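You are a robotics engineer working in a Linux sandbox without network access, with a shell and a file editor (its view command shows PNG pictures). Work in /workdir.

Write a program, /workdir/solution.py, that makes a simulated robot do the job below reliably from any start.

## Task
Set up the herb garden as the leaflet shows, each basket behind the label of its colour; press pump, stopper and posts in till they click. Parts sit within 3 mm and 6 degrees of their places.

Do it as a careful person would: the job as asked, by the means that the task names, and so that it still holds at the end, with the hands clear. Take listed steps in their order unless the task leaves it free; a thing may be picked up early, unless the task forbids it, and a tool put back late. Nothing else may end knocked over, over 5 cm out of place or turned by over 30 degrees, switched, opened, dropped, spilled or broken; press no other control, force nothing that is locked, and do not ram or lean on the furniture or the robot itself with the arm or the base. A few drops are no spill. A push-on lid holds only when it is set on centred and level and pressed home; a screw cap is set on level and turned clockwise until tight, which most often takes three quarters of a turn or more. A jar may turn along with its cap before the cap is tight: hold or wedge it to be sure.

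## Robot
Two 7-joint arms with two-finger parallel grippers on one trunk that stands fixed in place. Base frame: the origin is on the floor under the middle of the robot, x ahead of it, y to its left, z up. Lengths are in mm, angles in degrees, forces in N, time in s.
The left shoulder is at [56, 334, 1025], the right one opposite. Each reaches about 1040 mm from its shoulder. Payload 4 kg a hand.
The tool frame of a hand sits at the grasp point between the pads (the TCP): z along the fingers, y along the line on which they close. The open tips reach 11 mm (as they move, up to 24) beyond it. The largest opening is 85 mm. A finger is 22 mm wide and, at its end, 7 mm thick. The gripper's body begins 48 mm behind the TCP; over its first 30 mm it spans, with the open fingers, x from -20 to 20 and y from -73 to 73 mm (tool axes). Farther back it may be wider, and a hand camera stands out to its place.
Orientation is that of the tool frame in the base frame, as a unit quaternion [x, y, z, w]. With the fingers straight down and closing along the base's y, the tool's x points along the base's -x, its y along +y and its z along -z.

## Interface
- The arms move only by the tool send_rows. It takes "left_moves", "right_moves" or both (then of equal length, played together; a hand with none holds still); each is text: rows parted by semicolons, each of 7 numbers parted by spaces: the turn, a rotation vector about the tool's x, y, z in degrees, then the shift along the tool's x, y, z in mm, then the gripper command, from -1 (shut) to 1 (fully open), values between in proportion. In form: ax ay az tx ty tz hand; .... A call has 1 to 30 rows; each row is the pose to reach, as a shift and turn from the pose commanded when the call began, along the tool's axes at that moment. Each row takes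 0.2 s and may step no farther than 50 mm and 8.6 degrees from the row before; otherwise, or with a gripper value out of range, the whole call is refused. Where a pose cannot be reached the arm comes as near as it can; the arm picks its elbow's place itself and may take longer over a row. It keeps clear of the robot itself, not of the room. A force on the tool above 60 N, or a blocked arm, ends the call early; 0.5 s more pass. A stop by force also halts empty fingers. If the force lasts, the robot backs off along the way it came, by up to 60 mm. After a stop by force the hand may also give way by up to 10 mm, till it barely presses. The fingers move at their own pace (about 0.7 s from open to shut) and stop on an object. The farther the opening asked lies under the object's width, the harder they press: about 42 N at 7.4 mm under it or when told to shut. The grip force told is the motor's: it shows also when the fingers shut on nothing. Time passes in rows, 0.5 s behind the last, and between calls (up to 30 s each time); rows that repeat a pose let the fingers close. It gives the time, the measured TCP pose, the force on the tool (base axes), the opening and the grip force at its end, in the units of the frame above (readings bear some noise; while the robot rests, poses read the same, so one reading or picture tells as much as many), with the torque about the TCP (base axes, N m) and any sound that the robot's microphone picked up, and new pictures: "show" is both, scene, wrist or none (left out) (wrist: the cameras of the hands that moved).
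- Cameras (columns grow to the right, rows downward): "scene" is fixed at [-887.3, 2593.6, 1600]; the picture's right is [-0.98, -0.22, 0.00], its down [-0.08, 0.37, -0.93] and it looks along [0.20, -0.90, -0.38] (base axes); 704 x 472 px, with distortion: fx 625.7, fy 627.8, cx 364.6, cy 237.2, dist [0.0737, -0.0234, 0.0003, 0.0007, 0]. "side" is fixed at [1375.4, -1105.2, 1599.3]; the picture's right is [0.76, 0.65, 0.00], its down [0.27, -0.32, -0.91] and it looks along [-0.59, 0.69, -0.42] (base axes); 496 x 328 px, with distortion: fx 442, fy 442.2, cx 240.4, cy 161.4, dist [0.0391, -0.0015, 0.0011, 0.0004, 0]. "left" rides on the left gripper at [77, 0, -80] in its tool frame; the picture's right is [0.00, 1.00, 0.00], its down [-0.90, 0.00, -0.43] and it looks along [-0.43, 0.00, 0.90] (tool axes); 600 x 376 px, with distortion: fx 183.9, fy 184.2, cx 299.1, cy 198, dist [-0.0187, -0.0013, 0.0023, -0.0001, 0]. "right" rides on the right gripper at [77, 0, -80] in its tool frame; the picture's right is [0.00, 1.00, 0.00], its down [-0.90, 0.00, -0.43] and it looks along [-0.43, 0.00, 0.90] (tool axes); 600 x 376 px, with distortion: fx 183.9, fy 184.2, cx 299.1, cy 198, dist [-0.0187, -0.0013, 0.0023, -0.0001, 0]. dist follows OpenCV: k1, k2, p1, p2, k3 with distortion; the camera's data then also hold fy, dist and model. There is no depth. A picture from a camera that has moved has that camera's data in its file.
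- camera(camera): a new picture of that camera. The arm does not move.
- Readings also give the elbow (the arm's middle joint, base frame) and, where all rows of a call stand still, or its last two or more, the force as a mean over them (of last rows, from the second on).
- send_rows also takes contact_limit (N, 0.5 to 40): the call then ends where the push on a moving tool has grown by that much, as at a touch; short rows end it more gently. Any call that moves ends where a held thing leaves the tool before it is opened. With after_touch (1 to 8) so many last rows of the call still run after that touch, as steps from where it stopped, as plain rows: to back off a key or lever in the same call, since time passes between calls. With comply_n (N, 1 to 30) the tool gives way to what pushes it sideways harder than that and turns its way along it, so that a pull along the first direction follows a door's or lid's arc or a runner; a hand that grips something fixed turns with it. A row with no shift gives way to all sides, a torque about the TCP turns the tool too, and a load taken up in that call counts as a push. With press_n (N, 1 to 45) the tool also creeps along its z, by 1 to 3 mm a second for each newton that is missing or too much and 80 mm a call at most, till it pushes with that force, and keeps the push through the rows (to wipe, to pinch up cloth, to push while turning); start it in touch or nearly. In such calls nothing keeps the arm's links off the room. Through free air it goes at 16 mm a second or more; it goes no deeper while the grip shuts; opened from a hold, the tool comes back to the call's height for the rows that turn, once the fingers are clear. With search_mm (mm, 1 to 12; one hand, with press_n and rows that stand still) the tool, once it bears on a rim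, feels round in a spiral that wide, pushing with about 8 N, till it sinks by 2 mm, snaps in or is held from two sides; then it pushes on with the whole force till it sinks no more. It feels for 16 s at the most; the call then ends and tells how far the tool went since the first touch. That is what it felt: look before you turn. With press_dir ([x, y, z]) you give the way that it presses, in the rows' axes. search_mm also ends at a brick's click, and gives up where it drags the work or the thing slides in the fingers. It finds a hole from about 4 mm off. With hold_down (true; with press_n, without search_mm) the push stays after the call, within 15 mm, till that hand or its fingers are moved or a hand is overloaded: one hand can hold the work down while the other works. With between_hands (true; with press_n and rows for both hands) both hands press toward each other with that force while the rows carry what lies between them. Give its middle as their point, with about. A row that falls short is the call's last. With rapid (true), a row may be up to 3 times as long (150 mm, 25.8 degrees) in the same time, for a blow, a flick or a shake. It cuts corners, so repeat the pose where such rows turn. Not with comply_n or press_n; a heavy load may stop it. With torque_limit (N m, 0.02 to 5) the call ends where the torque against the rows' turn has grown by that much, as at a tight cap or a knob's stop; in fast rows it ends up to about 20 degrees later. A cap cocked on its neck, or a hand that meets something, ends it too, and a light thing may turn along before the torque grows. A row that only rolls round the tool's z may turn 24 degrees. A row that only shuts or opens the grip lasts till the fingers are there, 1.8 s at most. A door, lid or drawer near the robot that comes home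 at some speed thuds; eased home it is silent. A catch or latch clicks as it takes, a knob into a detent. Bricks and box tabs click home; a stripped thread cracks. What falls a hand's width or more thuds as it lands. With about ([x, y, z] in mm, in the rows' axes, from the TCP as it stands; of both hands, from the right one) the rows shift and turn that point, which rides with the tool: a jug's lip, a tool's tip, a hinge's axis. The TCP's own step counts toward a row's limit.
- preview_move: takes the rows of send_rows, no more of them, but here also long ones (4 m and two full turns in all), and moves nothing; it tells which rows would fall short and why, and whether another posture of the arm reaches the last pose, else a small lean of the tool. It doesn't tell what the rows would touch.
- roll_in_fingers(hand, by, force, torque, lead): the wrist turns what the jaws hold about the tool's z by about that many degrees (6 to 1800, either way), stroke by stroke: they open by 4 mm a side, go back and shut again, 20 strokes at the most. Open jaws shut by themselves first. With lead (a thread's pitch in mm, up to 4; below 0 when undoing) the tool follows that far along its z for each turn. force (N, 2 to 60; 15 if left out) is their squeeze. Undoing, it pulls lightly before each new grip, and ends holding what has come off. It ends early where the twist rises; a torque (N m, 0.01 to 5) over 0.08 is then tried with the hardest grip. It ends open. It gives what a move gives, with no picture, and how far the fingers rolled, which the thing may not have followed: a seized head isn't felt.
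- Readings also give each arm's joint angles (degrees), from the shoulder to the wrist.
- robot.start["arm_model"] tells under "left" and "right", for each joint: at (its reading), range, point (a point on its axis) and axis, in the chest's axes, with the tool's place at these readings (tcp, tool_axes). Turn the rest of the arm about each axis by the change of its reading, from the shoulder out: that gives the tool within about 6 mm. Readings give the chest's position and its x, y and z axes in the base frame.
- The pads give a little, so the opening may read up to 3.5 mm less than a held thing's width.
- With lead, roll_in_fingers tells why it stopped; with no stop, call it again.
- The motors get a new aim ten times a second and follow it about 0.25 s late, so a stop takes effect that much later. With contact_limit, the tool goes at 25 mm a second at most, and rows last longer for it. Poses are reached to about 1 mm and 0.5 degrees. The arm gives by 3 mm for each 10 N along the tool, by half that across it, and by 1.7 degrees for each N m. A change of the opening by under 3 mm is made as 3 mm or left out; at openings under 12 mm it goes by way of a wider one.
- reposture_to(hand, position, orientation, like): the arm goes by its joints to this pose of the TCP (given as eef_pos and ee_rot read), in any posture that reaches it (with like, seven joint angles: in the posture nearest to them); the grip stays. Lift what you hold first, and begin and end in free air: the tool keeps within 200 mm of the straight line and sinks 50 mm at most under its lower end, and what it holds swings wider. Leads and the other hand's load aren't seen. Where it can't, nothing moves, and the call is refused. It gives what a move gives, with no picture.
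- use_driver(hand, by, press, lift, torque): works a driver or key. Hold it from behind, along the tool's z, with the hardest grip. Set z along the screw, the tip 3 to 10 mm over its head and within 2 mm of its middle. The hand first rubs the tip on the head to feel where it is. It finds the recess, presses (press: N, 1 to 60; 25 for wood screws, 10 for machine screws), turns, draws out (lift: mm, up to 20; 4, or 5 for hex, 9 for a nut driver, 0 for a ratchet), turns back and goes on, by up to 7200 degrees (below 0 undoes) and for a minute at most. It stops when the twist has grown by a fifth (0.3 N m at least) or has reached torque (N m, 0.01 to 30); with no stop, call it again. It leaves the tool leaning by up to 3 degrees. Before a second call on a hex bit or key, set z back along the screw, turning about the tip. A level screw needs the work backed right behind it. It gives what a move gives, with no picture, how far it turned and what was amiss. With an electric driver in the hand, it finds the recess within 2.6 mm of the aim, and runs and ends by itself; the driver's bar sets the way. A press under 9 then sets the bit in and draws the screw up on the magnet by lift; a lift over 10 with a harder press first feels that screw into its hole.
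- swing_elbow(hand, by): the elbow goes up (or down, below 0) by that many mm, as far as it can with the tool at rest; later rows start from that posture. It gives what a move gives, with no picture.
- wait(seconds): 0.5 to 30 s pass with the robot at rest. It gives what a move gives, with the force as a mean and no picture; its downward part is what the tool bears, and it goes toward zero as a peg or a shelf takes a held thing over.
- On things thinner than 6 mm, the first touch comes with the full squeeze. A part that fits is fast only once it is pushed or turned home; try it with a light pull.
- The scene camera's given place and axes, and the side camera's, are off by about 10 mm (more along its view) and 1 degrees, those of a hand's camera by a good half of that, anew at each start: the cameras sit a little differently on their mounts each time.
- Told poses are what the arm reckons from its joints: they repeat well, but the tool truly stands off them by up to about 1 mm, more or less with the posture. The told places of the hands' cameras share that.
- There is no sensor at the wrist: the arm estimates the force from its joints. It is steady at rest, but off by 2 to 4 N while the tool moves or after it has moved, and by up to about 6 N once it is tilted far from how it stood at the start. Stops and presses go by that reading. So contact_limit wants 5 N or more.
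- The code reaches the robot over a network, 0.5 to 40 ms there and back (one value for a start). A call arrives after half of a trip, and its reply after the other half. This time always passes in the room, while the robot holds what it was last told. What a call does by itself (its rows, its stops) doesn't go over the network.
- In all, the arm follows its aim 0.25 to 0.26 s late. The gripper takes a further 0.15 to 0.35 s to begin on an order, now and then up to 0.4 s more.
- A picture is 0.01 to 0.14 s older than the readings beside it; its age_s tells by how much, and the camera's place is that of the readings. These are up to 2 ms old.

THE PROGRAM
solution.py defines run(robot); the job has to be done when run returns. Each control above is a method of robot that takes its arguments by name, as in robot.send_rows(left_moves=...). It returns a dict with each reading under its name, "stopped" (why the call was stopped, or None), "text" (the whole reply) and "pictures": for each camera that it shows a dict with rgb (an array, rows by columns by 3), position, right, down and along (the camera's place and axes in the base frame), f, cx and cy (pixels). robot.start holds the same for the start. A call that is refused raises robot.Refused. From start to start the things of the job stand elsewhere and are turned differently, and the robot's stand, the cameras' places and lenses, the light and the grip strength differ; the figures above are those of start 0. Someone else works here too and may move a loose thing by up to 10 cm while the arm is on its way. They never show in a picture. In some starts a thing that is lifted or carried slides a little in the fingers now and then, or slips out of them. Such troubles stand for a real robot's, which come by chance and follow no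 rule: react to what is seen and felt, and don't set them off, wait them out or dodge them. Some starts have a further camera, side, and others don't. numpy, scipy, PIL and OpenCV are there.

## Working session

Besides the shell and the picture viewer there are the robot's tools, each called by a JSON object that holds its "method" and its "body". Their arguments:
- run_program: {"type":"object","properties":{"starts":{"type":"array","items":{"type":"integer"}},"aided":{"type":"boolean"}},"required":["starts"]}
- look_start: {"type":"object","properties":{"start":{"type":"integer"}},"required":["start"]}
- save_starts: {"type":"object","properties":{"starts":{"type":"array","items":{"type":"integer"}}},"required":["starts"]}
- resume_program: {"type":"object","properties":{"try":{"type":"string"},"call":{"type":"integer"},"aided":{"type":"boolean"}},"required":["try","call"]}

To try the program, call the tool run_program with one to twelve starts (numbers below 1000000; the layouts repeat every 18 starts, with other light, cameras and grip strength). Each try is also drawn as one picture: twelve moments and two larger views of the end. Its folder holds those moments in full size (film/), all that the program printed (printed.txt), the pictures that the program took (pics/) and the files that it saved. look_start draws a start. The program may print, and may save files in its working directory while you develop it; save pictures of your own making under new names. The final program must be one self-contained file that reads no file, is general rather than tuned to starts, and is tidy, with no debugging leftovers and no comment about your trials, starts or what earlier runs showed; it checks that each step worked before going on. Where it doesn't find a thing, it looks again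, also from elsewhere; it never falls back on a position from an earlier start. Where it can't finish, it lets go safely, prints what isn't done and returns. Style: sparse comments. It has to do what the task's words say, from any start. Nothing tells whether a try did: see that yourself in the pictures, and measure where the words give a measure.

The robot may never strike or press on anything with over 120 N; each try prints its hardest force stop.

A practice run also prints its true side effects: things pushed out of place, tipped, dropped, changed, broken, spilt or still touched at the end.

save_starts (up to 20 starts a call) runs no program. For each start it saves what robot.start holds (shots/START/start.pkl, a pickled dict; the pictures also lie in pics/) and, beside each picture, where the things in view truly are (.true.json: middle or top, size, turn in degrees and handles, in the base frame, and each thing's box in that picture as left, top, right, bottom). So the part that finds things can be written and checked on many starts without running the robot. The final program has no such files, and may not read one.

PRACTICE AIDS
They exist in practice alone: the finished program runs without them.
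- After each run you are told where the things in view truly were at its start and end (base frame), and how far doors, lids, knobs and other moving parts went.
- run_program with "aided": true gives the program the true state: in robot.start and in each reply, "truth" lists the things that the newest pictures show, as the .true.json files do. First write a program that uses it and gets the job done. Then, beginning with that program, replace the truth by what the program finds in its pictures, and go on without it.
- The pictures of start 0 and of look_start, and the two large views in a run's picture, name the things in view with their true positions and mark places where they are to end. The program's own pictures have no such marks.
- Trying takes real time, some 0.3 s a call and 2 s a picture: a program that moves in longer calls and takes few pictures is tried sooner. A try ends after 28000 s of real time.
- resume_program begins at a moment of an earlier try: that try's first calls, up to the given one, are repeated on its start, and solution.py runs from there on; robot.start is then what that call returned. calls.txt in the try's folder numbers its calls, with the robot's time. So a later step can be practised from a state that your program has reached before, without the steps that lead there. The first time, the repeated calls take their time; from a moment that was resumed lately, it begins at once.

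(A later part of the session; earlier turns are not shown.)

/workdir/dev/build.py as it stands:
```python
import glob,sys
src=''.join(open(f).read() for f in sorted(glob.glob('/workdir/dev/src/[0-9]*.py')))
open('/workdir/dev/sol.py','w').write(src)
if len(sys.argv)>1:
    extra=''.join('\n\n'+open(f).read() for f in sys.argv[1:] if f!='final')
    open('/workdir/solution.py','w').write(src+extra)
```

```bash
cd /workdir && head -105 runs/017_start0/printed.txt | cut -c1-210
```

```text
[3 p0 8s]    reposture left [-70.  40. -50.  90.  50.  60.  35.] -> [-80.  20. -61.  94.  13.  62.  18.] 
[6 p0 18s]    reposture right [ 70.  40.  50.  90. -50.  60. -35.] -> [ 95. -17. 120.  97.   9.  61.  24.] 
[42 p11 52s]    preview would fall short: row 2, 3, 4, 5, 6 (row 2: joint 1 at its end (1 is at the shoulder); short by 10.0 mm and 0.0 degrees; another posture of the arm reaches the last pose)
[44 p11 58s]    reposture right [  5.  40.  50.  90. -50.  60.  30.] -> [ 61.  10.  38. 100.  10.  43. -31.] 
[59 p16 103s] stock [] {'left': (array([10.6, -2.3, -6.4, -0.2,  0.2, -0.4]), array([1., 1., 1.])), 'right': (array([ 1. ,  1.7, -4.4,  0.4,  0.6,  0.2]), array([1. , 0.9, 0.9]))}
[67 p18 136s] INSPECT pump left [639.1 254.2 744.3] err[ 0.1  1.2 -0.7] tilt 90/90 yaw -67.6/113 pump 0.73/162
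[72 p19 146s]    down left 0.4 xy [-0.3 -0.2] load [0.7 0.2 0.3] w 60.4 
[73 p19 148s]   picked c31 tilt0 tw30 d588 STAGE w 40.0/40.0 f 35.9 [ -3  56 -21  75  22  52 -46] pump 0.69/113
[77 p20 160s]   inhand [-0.3 -0.1  0.3] [ 0.  -1.5 -0. ] 0.69/101 slid 0.70 err[ 1.2  2.2 -0.4] tilt 91/90 yaw -239.7/-60
[77 p20 160s]   over tilt1 tw-115 d652 [ 16  70 -56  56  53  75  88]
[81 p20 166s]    down left 3.4 xy [ 0.2 -0.3] load [0.2 1.4 3.1] w 40.0 
[89 p22 177s] INSPECT pump left [579.6 -44.2 744.3] err[-0.4  1.8 -0.7] tilt 90/90 yaw -239.5/-60 pump 0.73/186
[95 p23 187s]    down left -0.1 xy [-0.2 -0.5] load [-0.5  0.1  1.7] w 60.0 
[99 p23 191s]   picked c19 tilt-50 tw-90 d596 last w 40.0/40.0 f 37.6 [ 50  67 -16  73  75  69  44] pump 0.67/130
[103 p24 203s]   inhand [ 0.8 -0.1 -1.3] [-0. -0. -0.] 0.84/75 slid 0.90 err[-0.3  1.5 -0.7] tilt 0/0 yaw -89.7/90
[103 p24 203s]   over tilt40 tw21 d548 [ 19  50  -4  85  67  17 -81] tank 0.79/276 err[-0.2  1.1  0.1] tilt 0/0 yaw -90.0/-90
[107 p24 210s]    down left 4.5 xy [-0.2  0.1] load [-2.4  0.9  5. ] w 40.0 
[108 p24 213s]    bear 14 [-8.2  1.5 13.3] [766.  136.1 766.9] w 40.0 
[109 p24 217s]    bear 22 [-11.2   3.4  20.3] [766.  136.  766.9] w 40.0 
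[110 p24 220s]    bear 30 [-10.    3.   25.8] [765.8 136.  766.8] w 40.0 
[111 p24 224s]    bear 37 [-12.1   2.5  33.7] [765.6 136.  766.8] w 40.0 
[112 p24 227s]    bear 43 [-10.1   1.   37.3] [765.2 135.7 766.8] w 40.0 
[113 p24 230s]    bear 48 [-12.3   1.2  44.6] [765.1 135.7 766.8] w 40.0 
[114 p24 235s]    stop stopped in row 5 (left hand): the arm was blocked; the commanded pose is now the measured one heard None
[114 p24 235s]    bear 51 [-2.8  1.   2.6] [765.1 135.7 766.8] w 40.0 stopped in row 5 (left hand): the arm was blocked; the commanded pose is now the measured one
[115 p24 238s]    bear 4 [-3.6  1.5  4. ] [765.2 135.6 766.8] w 40.0 
[119 p25 245s]   inhand [ 0.5 -0.1 -0.6] [ 0.  -0.1 -0. ] 0.89/74 slid 0.90 err[-0.4  1.8  0.4] tilt 0/0 yaw -89.9/90
[119 p25 245s]   over tilt40 tw21 d548 [ 18  50  -5  85  69  18 -82] tank 0.81/276 err[0.1 1.3 0.3] tilt 0/0 yaw -90.0/-90
[125 p25 259s]    down left 8.4 xy [ 0.4 -0.3] load [-0.2  1.   0.8] w 40.0 stopped in row 2 (left ha
[132 p25 274s]    down left 8.4 xy [1.1 0.5] load [-0.9 -0.2  2.8] w 40.0 stopped in row 2 (left ha
[137 p25 285s]    down left 5.2 xy [ 0.5 -0.2] load [-0.9  0.3  6.7] w 40.0 
[138 p25 288s]    bear 14 [-7.3  0.2 12.9] [765.8 135.7 767. ] w 40.0 
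[139 p25 292s]    bear 22 [-12.   -1.8  26.4] [765.5 135.6 766.9] w 40.0 
[140 p25 296s]    bear 30 [-5.7  2.4 22.6] [765.4 135.6 766.8] w 40.0 
[141 p25 300s]    bear 37 [-11.4   3.2  34.1] [765.2 135.6 766.7] w 40.0 
[142 p25 304s]    bear 43 [-11.6   3.9  40.3] [765.1 135.5 766.7] w 40.0 
[143 p25 308s]    bear 48 [-9.8  0.9 43.9] [765.  135.1 766.8] w 40.0 
[144 p25 312s]    bear 51 [-7.4  0.8 46.1] [764.8 135.1 766.7] w 40.0 
[145 p25 316s]    bear 4 [11.5 -1.8  6.9] [758.1 136.9 766.9] w 40.0 
pump: the left arm fell short
[149 p26 327s]   inhand [ 0.3 -0.  -0.3] [-0.   0.1  0. ] 0.89/78 slid 0.89 err[-0.4  1.6  0.8] tilt 0/0 yaw -120.0/60
[149 p26 327s]   over tilt39 tw8 d438 [  21   51  -26  109  131   28 -128]
[155 p26 336s]    down left 4.1 xy [ 0.2 -0.2] load [-1.8 -0.4  5.8] w 40.0 
[170 p30 349s]    preview l short: row 2, 3, 4, 5, 6, 7, 8, 9 (row 2: joint 7 at its end (1 is at the shoulder); short by 10.0 mm and 2.0 degrees; another posture of the arm reaches the last pose)
[172 p30 358s]    reposture left [  2.  40. -50.  90.  50.  60. -67.] -> [ 12.  21. -36.  86.  43.  73. -86.] 
[210 p42 397s] stock [] 
[218 p44 411s] INSPECT pump left [581.1 -44.2 749.3] err[ 0.1  1.8 -0.7] tilt 0/0 yaw -120.1/60 pump 0.76/171
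[223 p45 416s]    down left 0.2 xy [ 0.5 -0.1] load [-0.5 -1.   1.7] w 60.4 
[224 p45 418s]   picked c10 tilt10 tw6 d592 last w 40.0/40.0 f 35.5 [ 17  62 -40  74  48  50 -37] pump 0.70/112
[227 p46 424s]   inhand [ 0.8 -0.  -0.3] [ 0.1 -0.3 -0. ] 0.71/136 slid 0.72 err[-0.4  1.5 -1.2] tilt 0/0 yaw -89.6/90
[227 p46 424s]   over tilt10 tw16 d685 [  6  67 -39  38  41  73 -31] tank 0.62/326 err[0.1 1.2 0.3] tilt 0/0 yaw -89.7/-90
[233 p46 436s]    down left 7.3 xy [ 0.8 -0.4] load [-0.8  0.7  0.5] w 40.0 stopped in row 2 (left ha
[240 p46 451s]    down left 7.1 xy [ 1.  -0.5] load [0.1 0.7 0.7] w 40.0 stopped in row 2 (left ha
[246 p46 461s]    down left 3.6 xy [ 0.4 -0.1] load [-3.1  0.1  7.2] w 40.0 
[247 p46 465s]    bear 14 [-4.1  0.1 12.5] [765.3 137.1 771.4] w 40.0 
[248 p46 468s]    stop None heard snap
[248 p46 468s]    bear 22 [-9.9  1.2 19.8] [764.9 137.4 770. ] w 40.0 
[249 p46 472s]    bear 4 [ 5.9 -2.5  0.9] [764.6 137.6 770. ] w 40.0 
[257 p48 482s]   CONFIRM pump True [-0.4  0.2  0. ] mis 1.2 pump 0.67/240 err[-0.4  1.9 -0.2] tilt 2/0 yaw -91.1/90
[263 p50 488s] INSPECT deck left [739.9 416.  746.2] err[-0.1  1.   0.2] tilt 0/0 yaw -90.0/-90 deck 0.61/1099
[269 p51 494s]    down left -0.2 xy [-0.1  0.2] load [0.2 0.  0. ] w 70.0 
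[270 p51 496s]   picked c9 tilt20 tw-7 d613 last w 50.0/50.0 f 38.7 [-24  64 -36  67  44  41 -19] deck 0.63/396
[273 p52 504s]   inhand [-0.2 -0.1  0.9] [-0.   0.7  0. ] 0.54/278 slid 0.63 err[-0.1  1.6  0.2] tilt 1/3 yaw -89.6/-89
[273 p52 504s]   over tilt19 tw18 d653 [  5  60 -33  55  43  56 -40] tank 0.52/129 err[-1.   1.1  0. ] tilt 0/0 yaw -89.6/-90
[277 p52 510s]    down left 3.4 xy [ 0.8 -0.3] load [3.2 0.5 5. ] w 50.0 
[285 p54 519s]   CONFIRM deck True [-0.3 -0.8 -0.2] mis 0.9 deck 0.63/1006 err[-0.8  1.  -0.2] tilt 0/0 yaw -89.7/-90
[291 p56 525s] INSPECT stopper left [656.2 461.2 742.5] err[ 0.2  1.2 -0.5] tilt 0/0 stopper 0.82/177
[296 p57 530s]    down left 0.5 xy [0.4 0.5] load [0.1 0.1 0.3] w 34.4 
[298 p57 532s]   picked c10 tilt20 tw3 d507 last w 14.4/14.0 f 41.7 [-26  50 -23  94  48  24 -43] stopper 0.86/104
[302 p58 543s]   inhand [-0.3  0.  -0.3] [ 0.  -0.5  0. ] 0.53/50 slid 0.61 err[-0.1  0.8 -1. ] tilt 0/0
[302 p58 543s]   over tilt20 tw6 d662 [  7  63 -38  50  44  58 -26] tank 0.56/153 deck 0.73/213 err[-0.7  0.8 -0.1] tilt 0/0 yaw -89.7/-90
[307 p58 553s]    down left 4.2 xy [-0.5  0.1] load [-2.4  0.1  4.8] w 14.4 
[308 p58 558s]    bear 14 [-8.1  2.6 13.1] [773.8  73.5 832.6] w 14.4 
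[309 p58 563s]    bear 22 [-9.5  3.5 19.5] [773.8  73.3 832.5] w 14.4 
[310 p58 568s]    stop None heard snap
[310 p58 568s]    bear 30 [-10.9   2.6  26.5] [773.6  73.4 831.1] w 14.4 
[311 p58 572s]    bear 4 [ 6.8 -3.2  5.7] [771.6  74.3 831.4] w 14.4 
[319 p60 582s]   CONFIRM stopper True [-1.   0.   0.2] mis 1.2 stopper 0.81/128 err[-0.2  1.8 -1.6] tilt 1/0
[325 p62 588s] INSPECT green basket left [ 775.5 -110.7  756.5] err[0.5 1.3 0.5] tilt 0/0 basket 0.69/402
[331 p63 594s]    down left -0.6 xy [0.  0.3] load [-0.7  1.  -0.5] w 57.2 
[335 p63 600s]   picked c13 tilt29 tw0 d688 last w 36.8/36.8 f 20.1 [ 21  72 -36  44  47  43 -20] basket 0.79/213
[338 p64 608s]   inhand [ 0.5 -0.2 -0.3] [ 0.2 -0.1  0.1] 0.67/218 slid 0.68 err[-0.1  1.5  0.5] tilt 0/1
[338 p64 608s]   over tilt30 tw-4 d532 [-10  46 -34  86  46  29 -31] tank 0.85/142 deck 0.74/353 err[-0.5  1.4 -0.1] tilt 0/0 yaw -89.7/-90
[342 p64 616s]    down left 3.9 xy [ 0.6 -0.7] load [-1.6  0.8  5.7] w 36.8 
[350 p66 625s]   CONFIRM green basket True [ 0.6 -0.9  0.2] mis 1.2 basket 0.63/331 err[-0.2  1.5  0.1] tilt 1/0
[358 p68 634s] INSPECT purple basket right [ 765.3 -196.   756.6] err[0.3 1.  0.6] tilt 0/0 basket 0.62/416
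[363 p69 642s]    down left -0.5 xy [-0.3  1.2] load [ 0.1  0.5 -0.6] w 57.2 
[367 p69 646s]   picked c13 tilt29 tw-50 d612 last w 36.8/36.8 f 20.2 [ 34  59  28  71   0  34 -52] basket 0.78/215
[371 p70 655s]   inhand [ 0.3 -0.3 -0.2] [ 0.2 -0.7  0.1] 0.66/224 slid 0.66 err[-0.4  0.7  0.9] tilt 1/1
[371 p70 655s]   over tilt30 tw-5 d664 [36 59  2 49  2 42 -7] tank 0.78/108 deck 0.68/226 err[-0.7  1.2 -0.3] tilt 0/0 yaw -89.8/-90
[375 p70 662s]    down left 4.4 xy [0.9 0.5] load [-1.6 -2.3  5.7] w 36.8 
[383 p72 669s]   CONFIRM purple basket True [ 0.7 -0.1  0.8] mis 1.1 basket 0.64/354 err[-0.3  0.8  0.6] tilt 1/0
[389 p74 674s] INSPECT yellow basket right [765.2 -51.8 756.3] err[0.2 1.2 0.3] tilt 0/0 basket 0.61/412
[394 p75 679s]    down left 0.2 xy [-0.4  0.3] load [-0.2 -1.4 -0.4] w 56.8 
[396 p75 683s]   picked c12 tilt29 tw10 d607 last w 36.8/36.8 f 20.3 [16 57 -7 71  1 23 11] basket 0.71/215
[399 p76 689s]   inhand [ 0.4 -0.2 -0.6] [-0.2 -0.1 -0.1] 0.68/224 slid 0.68 err[-0.7  1.2  0.6] tilt 0/0
[399 p76 689s]   over tilt30 tw0 d632 [30 53 -2 61  3 36 -2] tank 0.73/117 deck 0.59/278 err[-0.3  1.4 -0.5] tilt 0/0 yaw -89.7/-90
[404 p76 699s]    down left 4.4 xy [0.4 0.6] load [-1.3  0.6  6.4] w 36.8 
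[412 p78 707s]   CONFIRM yellow basket True [0.3 0.4 0.6] mis 1.0 basket 0.78/353 err[0.4 0.4 0.7] tilt 1/0
[420 p80 723s] INSPECT plug left [675.6 -80.6 755.3] err[-0.4  1.4  0.3] tilt 0/0 plug 0.68/89
[426 p81 731s]    down left -0.2 xy [0.1 0.7] load [ 0.5 -0.4  1. ] w 44.4 
plug: the fingers missed the plug
[482 p97 789s] stock [] 
[490 p99 807s] INSPECT plug left [ 685.4 -188.6  755.1] err[0.4 1.4 0.1] tilt 0/0 plug 0.63/115
[495 p100 815s]    down left -0.7 xy [-0.6 -0.5] load [ 1.6 -1.   1.7] w 44.4 
```

```bash
cd /workdir && wc -l dev/src/* && cat dev/src/10_geometry.py dev/src/20_parts.py dev/src/30_hand.py
```

```text
  198 dev/src/10_geometry.py
   87 dev/src/20_parts.py
   56 dev/src/30_hand.py
  150 dev/src/40_view.py
   71 dev/src/45_calibrate.py
   94 dev/src/50_fit.py
  156 dev/src/55_find.py
  222 dev/src/60_plan.py
  122 dev/src/70_arm.py
  393 dev/src/80_job.py
 1549 total
"""Sets up the herb garden: pump, deck, stopper, baskets, plugs, domes, posts, light bar.

Units are mm, degrees and N. Poses are 4x4 matrices. A part's own frame has its origin
in the middle of its foot and, in the finished garden, the axes of the tank.
"""
import collections
import contextlib
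import functools
import itertools

import cv2
import numpy as np
from scipy import ndimage
from scipy.optimize import least_squares
from scipy.spatial.transform import Rotation

X, Y, Z = np.eye(3)
HANDS = ("left", "right")


# ---------------------------------------------------------------- geometry

def vec(*values):
    return np.array(values, float)


def norm(v):
    return np.sqrt((v * v).sum(-1))


def unit(v):
    return v / np.maximum(norm(v), 1e-9)[..., None]


def turn(rotvec):
    return Rotation.from_rotvec(rotvec, degrees=True).as_matrix()


def rotvec_of(R):
    return Rotation.from_matrix(R).as_rotvec(degrees=True)


def angle(a, b):
    return np.degrees(np.arccos(np.clip((unit(a) * unit(b)).sum(-1), -1, 1)))


def swing(a, b):
    """The shortest rotation that takes direction a to direction b."""
    axis = np.cross(a, b)
    return turn((unit(axis) if norm(axis) > 1e-9 else Y) * angle(a, b))


def pose(p=(0, 0, 0), R=np.eye(3)):
    T = np.eye(4)
    T[:3, :3], T[:3, 3] = R, p
    return T


def inverse(T):
    return pose(-T[:3, 3] @ T[:3, :3], T[:3, :3].T)


def shifted(T, by):
    return pose(T[:3, 3] + by, T[:3, :3])


def to_world(T, P):
    return P @ T[:3, :3].T + T[:3, 3]


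def to_local(T, P):
    return (P - T[:3, 3]) @ T[:3, :3]


def spread(a, b, step):
    n = max(int(round(abs(b - a) / step)), 1)
    return a + (b - a) * (np.arange(n) + 0.5) / n


def slab(origin, way, low, high):
    way = np.where(np.abs(way) < 1e-9, 1e-9, way)
    a, b = (low - origin) / way, (high - origin) / way
    return np.minimum(a, b), np.maximum(a, b)


class Box:
    def __init__(self, half_x, half_y, z0, z1, at=(0, 0), colour=None):
        self.centre = vec(*at, (z0 + z1) / 2)
        self.half = vec(half_x, half_y, (z1 - z0) / 2)
        self.colour = colour

    def distance(self, P):
        q = np.abs(P - self.centre) - self.half
        return norm(np.maximum(q, 0)) + np.minimum(q.max(-1), 0)

    def span(self, eye, way, grow):
        """Where the rays eye + t * way enter and leave."""
        a, b = slab(eye - self.centre, way, -self.half - grow, self.half + grow)
        return a.max(-1), b.min(-1)

    def hull(self):
        return self.centre + self.half * vec(*itertools.product((-1, 1), repeat=3))

    def edges(self, eye, step):
        points, tangents = [], []
        for i, a, b in itertools.product(range(3), (-1, 1), (-1, 1)):
            if self.half[i] > 2.5:
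                along = spread(1.5 - self.half[i], self.half[i] - 1.5, step)
                start = self.centre + np.roll([0, a, b], i) * self.half
                points.append(start + np.outer(along, np.eye(3)[i]))
                tangents.append(np.tile(np.eye(3)[i], (len(along), 1)))
        return np.vstack(points), np.vstack(tangents)


class Cone:
    def __init__(self, r0, r1, z0, z1, at=(0, 0), colour=None):
        self.r0, self.r1, self.z0, self.z1 = r0, r1, z0, z1
        self.at = vec(*at, 0)
        self.slope = (r1 - r0) / (z1 - z0)
        self.colour = colour

    def radius(self, z):
        return self.r0 + self.slope * (z - self.z0)

    def distance(self, P):
        z = P[..., 2]
        r = np.hypot(P[..., 0] - self.at[0], P[..., 1] - self.at[1])
        a = r - self.radius(np.clip(z, self.z0, self.z1))
        b = np.maximum(self.z0 - z, z - self.z1)
        return np.hypot(np.maximum(a, 0), np.maximum(b, 0)) + np.minimum(np.maximum(a, b), 0)

    def span(self, eye, way, grow):
        o = eye - self.at
        t0, t1 = slab(o[..., 2], way[..., 2], self.z0 - grow, self.z1 + grow)
        r, dr = self.radius(o[..., 2]) + grow, self.slope * way[..., 2]
        a = way[..., 0] ** 2 + way[..., 1] ** 2 - dr ** 2
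        a = np.where(np.abs(a) < 1e-9, 1e-9, a)
        b = way[..., 0] * o[..., 0] + way[..., 1] * o[..., 1] - r * dr
        root = b * b - a * (o[..., 0] ** 2 + o[..., 1] ** 2 - r * r)
        width = np.sqrt(np.maximum(root, 0)) / np.abs(a)
        near, far = -b / a - width, -b / a + width
        enter = np.where(a > 0, near, np.where(dr > 0, far, -np.inf))
        leave = np.where(a > 0, far, np.where(dr > 0, np.inf, near))
        return np.maximum(t0, enter), np.minimum(t1, leave)

    def ring(self, z, turns):
        out = np.stack([np.cos(turns), np.sin(turns), 0 * turns], -1)
        return self.at + self.radius(z) * out + z * Z, np.cross(Z, out)

    def hull(self):
        turns = np.radians(np.arange(0, 360, 30))
        return np.vstack([self.ring(z, turns)[0] for z in (self.z0, self.z1)])

    def edges(self, eye, step):
        lines = [self.ring(z, spread(0, 2 * np.pi, min(step / self.radius(z), 0.5)))
                 for z in (self.z0, self.z1)]
        e = eye - self.at
        ratio = self.radius(e[2]) / max(np.hypot(e[0], e[1]), 1e-6)
        if abs(ratio) < 1:
            z = spread(self.z0, self.z1, step)
            for side in (-1, 1):
                t = np.arctan2(e[1], e[0]) + side * np.arccos(ratio)
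                out = vec(np.cos(t), np.sin(t), 0)
                lines.append((self.at + np.outer(self.radius(z), out) + np.outer(z, Z),
                              np.tile(unit(Z + self.slope * out), (len(z), 1))))
        return np.vstack([p for p, _ in lines]), np.vstack([t for _, t in lines])


class Shape:
    """Solids less holes. Marks only show in pictures; walls stand in for the solids in collisions."""

    def __init__(self, solids, holes=(), marks=(), walls=None, rounding=0):
        self.solids, self.holes, self.marks = list(solids), list(holes), list(marks)
        self.walls, self.rounding = walls or self.solids, rounding
        self.hull = np.vstack([s.hull() for s in self.solids])
        self.centre = (self.hull.min(0) + self.hull.max(0)) / 2
        self.size = np.ptp(self.hull, axis=0)
        self.radius = norm(self.hull - self.centre).max()

    def skin(self):
        """Points on the solids' edges and sides."""
        eyes = self.centre + 1000 * vec(X, Y)
        return np.vstack([self.hull] + [s.edges(eye, 7)[0] for s in self.solids for eye in eyes[:1 + isinstance(s, Cone)]])

    def distance(self, P):
        return np.min([s.distance(P) for s in self.walls], axis=0)

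    def hits(self, eye, way, grow=0.0):
        """For each ray eye + t * way, the t and the index of the first solid that it meets."""
        gaps = [h.span(eye, way, 0.05 + abs(grow)) for h in self.holes]
        first = []
        for solid in self.solids:
            t0, t1 = solid.span(eye, way, grow)
            for a, b in gaps + gaps[:1]:
                t0 = np.where((a <= t0) & (t0 < b), b, t0)
            first.append(np.where((t0 < t1) & (t1 > 0), t0, np.inf))
        return np.min(first, axis=0), np.argmin(first, axis=0)


# ---------------------------------------------------------------- the kit

TABLE_Z, BOARD_Z = 720.0, 732.0
POST_SEATS = [(0, 119), (0, -119)]
BASKET_SEATS = [(-14, 64), (-14, 0), (-14, -64)]
FILLER_SEAT = (30, -64)
CRADLE = (23.5, 0)
RINGS = [(15, -195), (15, -260), (15, -325)]
HOLDERS = [(15, -398), (90, -398)]
BASKET_COLOURS = ("green", "purple", "yellow")

RIBS = ([Box(1.5, 16, 6, 10, (CRADLE[0] + x, 0), "black") for x in (-15.3, 15.3)]
        + [Box(11, 1.5, 6, 10, (CRADLE[0], y), "black") for y in (-22.3, 22.3)])
SHAPES = {
    "tank": Shape(
        [Box(55, 136, 0, 65, colour="white")],
        [Box(47.6, 99.3, 6, 65)] + [Cone(5.6, 5.6, 46, 65, at) for at in POST_SEATS],
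        RIBS,
        [Box(3.7, 136, 0, 65, (x, 0)) for x in (-51.3, 51.3)]
        + [Box(55, 18.4, 0, 65, (0, y)) for y in (-117.7, 117.7)] + [Box(55, 136, 0, 6)] + RIBS),
    "pump": Shape([Box(12.7, 20, 0, 26, colour="black"), Cone(3.8, 3.8, 26, 36, colour="blue")], rounding=3),
    "deck": Shape(
        [Box(53, 104, 7, 11, colour="grey"), Box(46.6, 98.3, 0, 7, colour="grey"),
         Box(5, 25, 11, 29, (30, 0), "grey")],
        [Box(43.6, 95.3, 0, 7), Cone(10.2, 10.2, 7, 11, FILLER_SEAT)]
        + [Cone(16.5, 16.5, 7, 11, at) for at in BASKET_SEATS],
        [Box(6, 21, 11, 11.1, (-44, y)) for _, y in BASKET_SEATS]),
    "stopper": Shape([Cone(9.5, 9.5, 0, 6, colour="blue"), Cone(14, 14, 6, 9, colour="blue"),
                      Cone(7, 7, 9, 22.5, colour="blue")]),
    "basket": Shape([Cone(12, 15.3, 0, 36), Cone(22.5, 22.5, 36, 39), Cone(18.4, 18.4, 39, 48.6)],
                    [Cone(10, 14.8, 4, 48.6)]),
    "plug": Shape([Cone(8.4, 12, 0, 46.6, colour="brown")], rounding=2.2),
    "dome": Shape([Cone(22.3, 22.3, 0, 21, colour="clear"), Cone(22.3, 19.5, 21, 26, colour="clear"),
                   Cone(19.5, 11, 26, 30, colour="clear")]),
    "post": Shape([Cone(4.7, 4.7, 0, 18, colour="black"), Cone(7.5, 7.5, 18, 121, colour="metal"),
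                   Cone(4.2, 4.2, 121, 132, colour="gold"), Cone(4.2, 2, 132, 138, colour="gold")]),
    "bar": Shape([Box(22, 135, 0, 16, colour="white")], [Cone(5.3, 5.3, 0, 16, at) for at in POST_SEATS],
                 [Box(1, 90, 16, 16.1, (x, 0)) for x in (-8, 0, 8)]),
    "board": Shape([Box(140, 430, 0, 12)] + [Cone(13.5, 13.5, 12, 23, at) for at in RINGS]
                   + [Cone(13, 13, 12, 30, at) for at in HOLDERS],
                   [Cone(10, 10, 12, 23, at) for at in RINGS] + [Cone(6, 6, 12, 30, at) for at in HOLDERS]),
}
ROUND = ("stopper", "basket", "plug", "dome", "post")


class Part:
    def __init__(self, kind, colour=None, T=None):
        self.kind, self.colour, self.T = kind, colour, T
        self.shape = SHAPES[kind]
        self.name = f"{colour} {kind}" if colour else kind
        self.placed, self.base, self.on_base, self.views = False, None, None, []

    def at(self, T):
        return Part(self.kind, self.colour, T)

    @property
    def centre(self):
        return to_world(self.T, self.shape.centre)

    @property
    def colours(self):
        return [solid.colour or self.colour for solid in self.shape.solids]

    @property
    def key_colour(self):
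        return "gold" if self.kind == "post" else self.colours[0]

    def distance(self, P):
        return self.shape.distance(to_local(self.T, P))

    def hides(self, eye, P, grow=1.5):
        eye = to_local(self.T, eye)
        return self.shape.hits(eye, to_local(self.T, P) - eye, grow)[0] < 1


def symmetries(kind):
    """The turns about its z that leave a part looking the same."""
    step = 15 if kind in ROUND else 180 if kind in ("pump", "bar") else 360
    return np.array([pose(R=turn(yaw * Z)) for yaw in range(0, 360, step)])


def misplacement(part, T):
    """How far the part's ends lie from where they would be at pose T."""
    P = np.outer((0, 1), part.shape.size * Z) if part.kind in ROUND else part.shape.hull
    return min(norm(to_world(part.T, P) - to_world(T @ S, P)).max() for S in symmetries(part.kind)[:2])


# ---------------------------------------------------------------- the hand

FULL_OPENING = 85.0
PAD_POINTS = 96
CAMERA_MOUNT = pose((77, 0, -80), Rotation.from_euler("xyz", (-25.5, 0, 90), degrees=True).as_matrix())


def tip_reach(opening):
    """How far the finger tips stand beyond the TCP."""
    return np.sqrt(57.5 ** 2 - (opening / 2 - 5.7) ** 2) - 33.5


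def finger_links(opening):
    """The links of both fingers as (frame in the tool's, box)."""
    g, tip = opening / 2, tip_reach(opening)
    lean = np.radians(-7 + 46 * (1 - opening / FULL_OPENING))
    knuckle = (30.6 + 31.7 * np.cos(lean), -83.8 + 31.7 * np.sin(lean))
    heel = (g + 26.5, tip - 48.5)
    bars = [((g + 3.75, tip - 37), (g + 3.75, tip), 11, 3.75),
            ((g + 10, tip - 45), (g + 8.5, tip - 5), 6.6, 3),
            ((g + 7.5, tip - 44.3), heel, 8, 6.5),
            (heel, knuckle, 11.5, 6.5),
            ((g + 7.5, tip - 41), (13.2, -78), 17, 6),
            ((10, -48.5), (10, -90), 12, 11)]
    links = []
    for side in (1, -1):
        for a, b, half_x, half_y in bars:
            a, b = vec(0, side * a[0], a[1]), vec(0, side * b[0], b[1])
            along = unit(b - a)
            links.append((pose(a, np.column_stack([X, np.cross(along, X), along])),
                          Box(half_x, half_y, 0, norm(b - a))))
    return links


@functools.cache
def hand_points(opening):
    """Points of the hand in the tool's frame, each with the room that it needs; the pads' points first."""
    rows = []
    for i, (frame, box) in sorted(enumerate(finger_links(opening)), key=lambda link: link[0] % 6):
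        (half_x, half_y, half_z), pad = box.half, i % 6 == 0
        along = np.linspace(0, 2 * half_z, int(half_z / (3 if pad else 5)) + 2)
        P = vec(*itertools.product((-half_x, 0, half_x), (-half_y, half_y), along))
        rows += [(*p, 0.7 if i % 6 < 2 else 3.5) for p in to_world(frame, P)]
    rows += [(0, 0, z, 43 if z > -190 else 54) for z in range(-124, -330, -17)]
    rows += [(32 * np.cos(a), 32 * np.sin(a), -93, 11) for a in np.radians(range(0, 360, 30))]
    rows += [(-45, y, z, 15) for y in (-7, 7) for z in (-91, -102, -112)]
    rows += [(x, y, z, 20) for x in (76, 91) for y in (-4, 4) for z in (-89, -103)] + [(55, 0, -112, 18)]
    rows += [(60, y, -162, 28) for y in (-27, 0, 27)]
    return vec(*rows)


def orientation(yaw, tilt):
    """Fingers down, then tilted toward the heading yaw, with the camera on that side."""
    return turn(yaw * Z) @ turn(-tilt * Y) @ np.diag((1.0, -1, -1))
```

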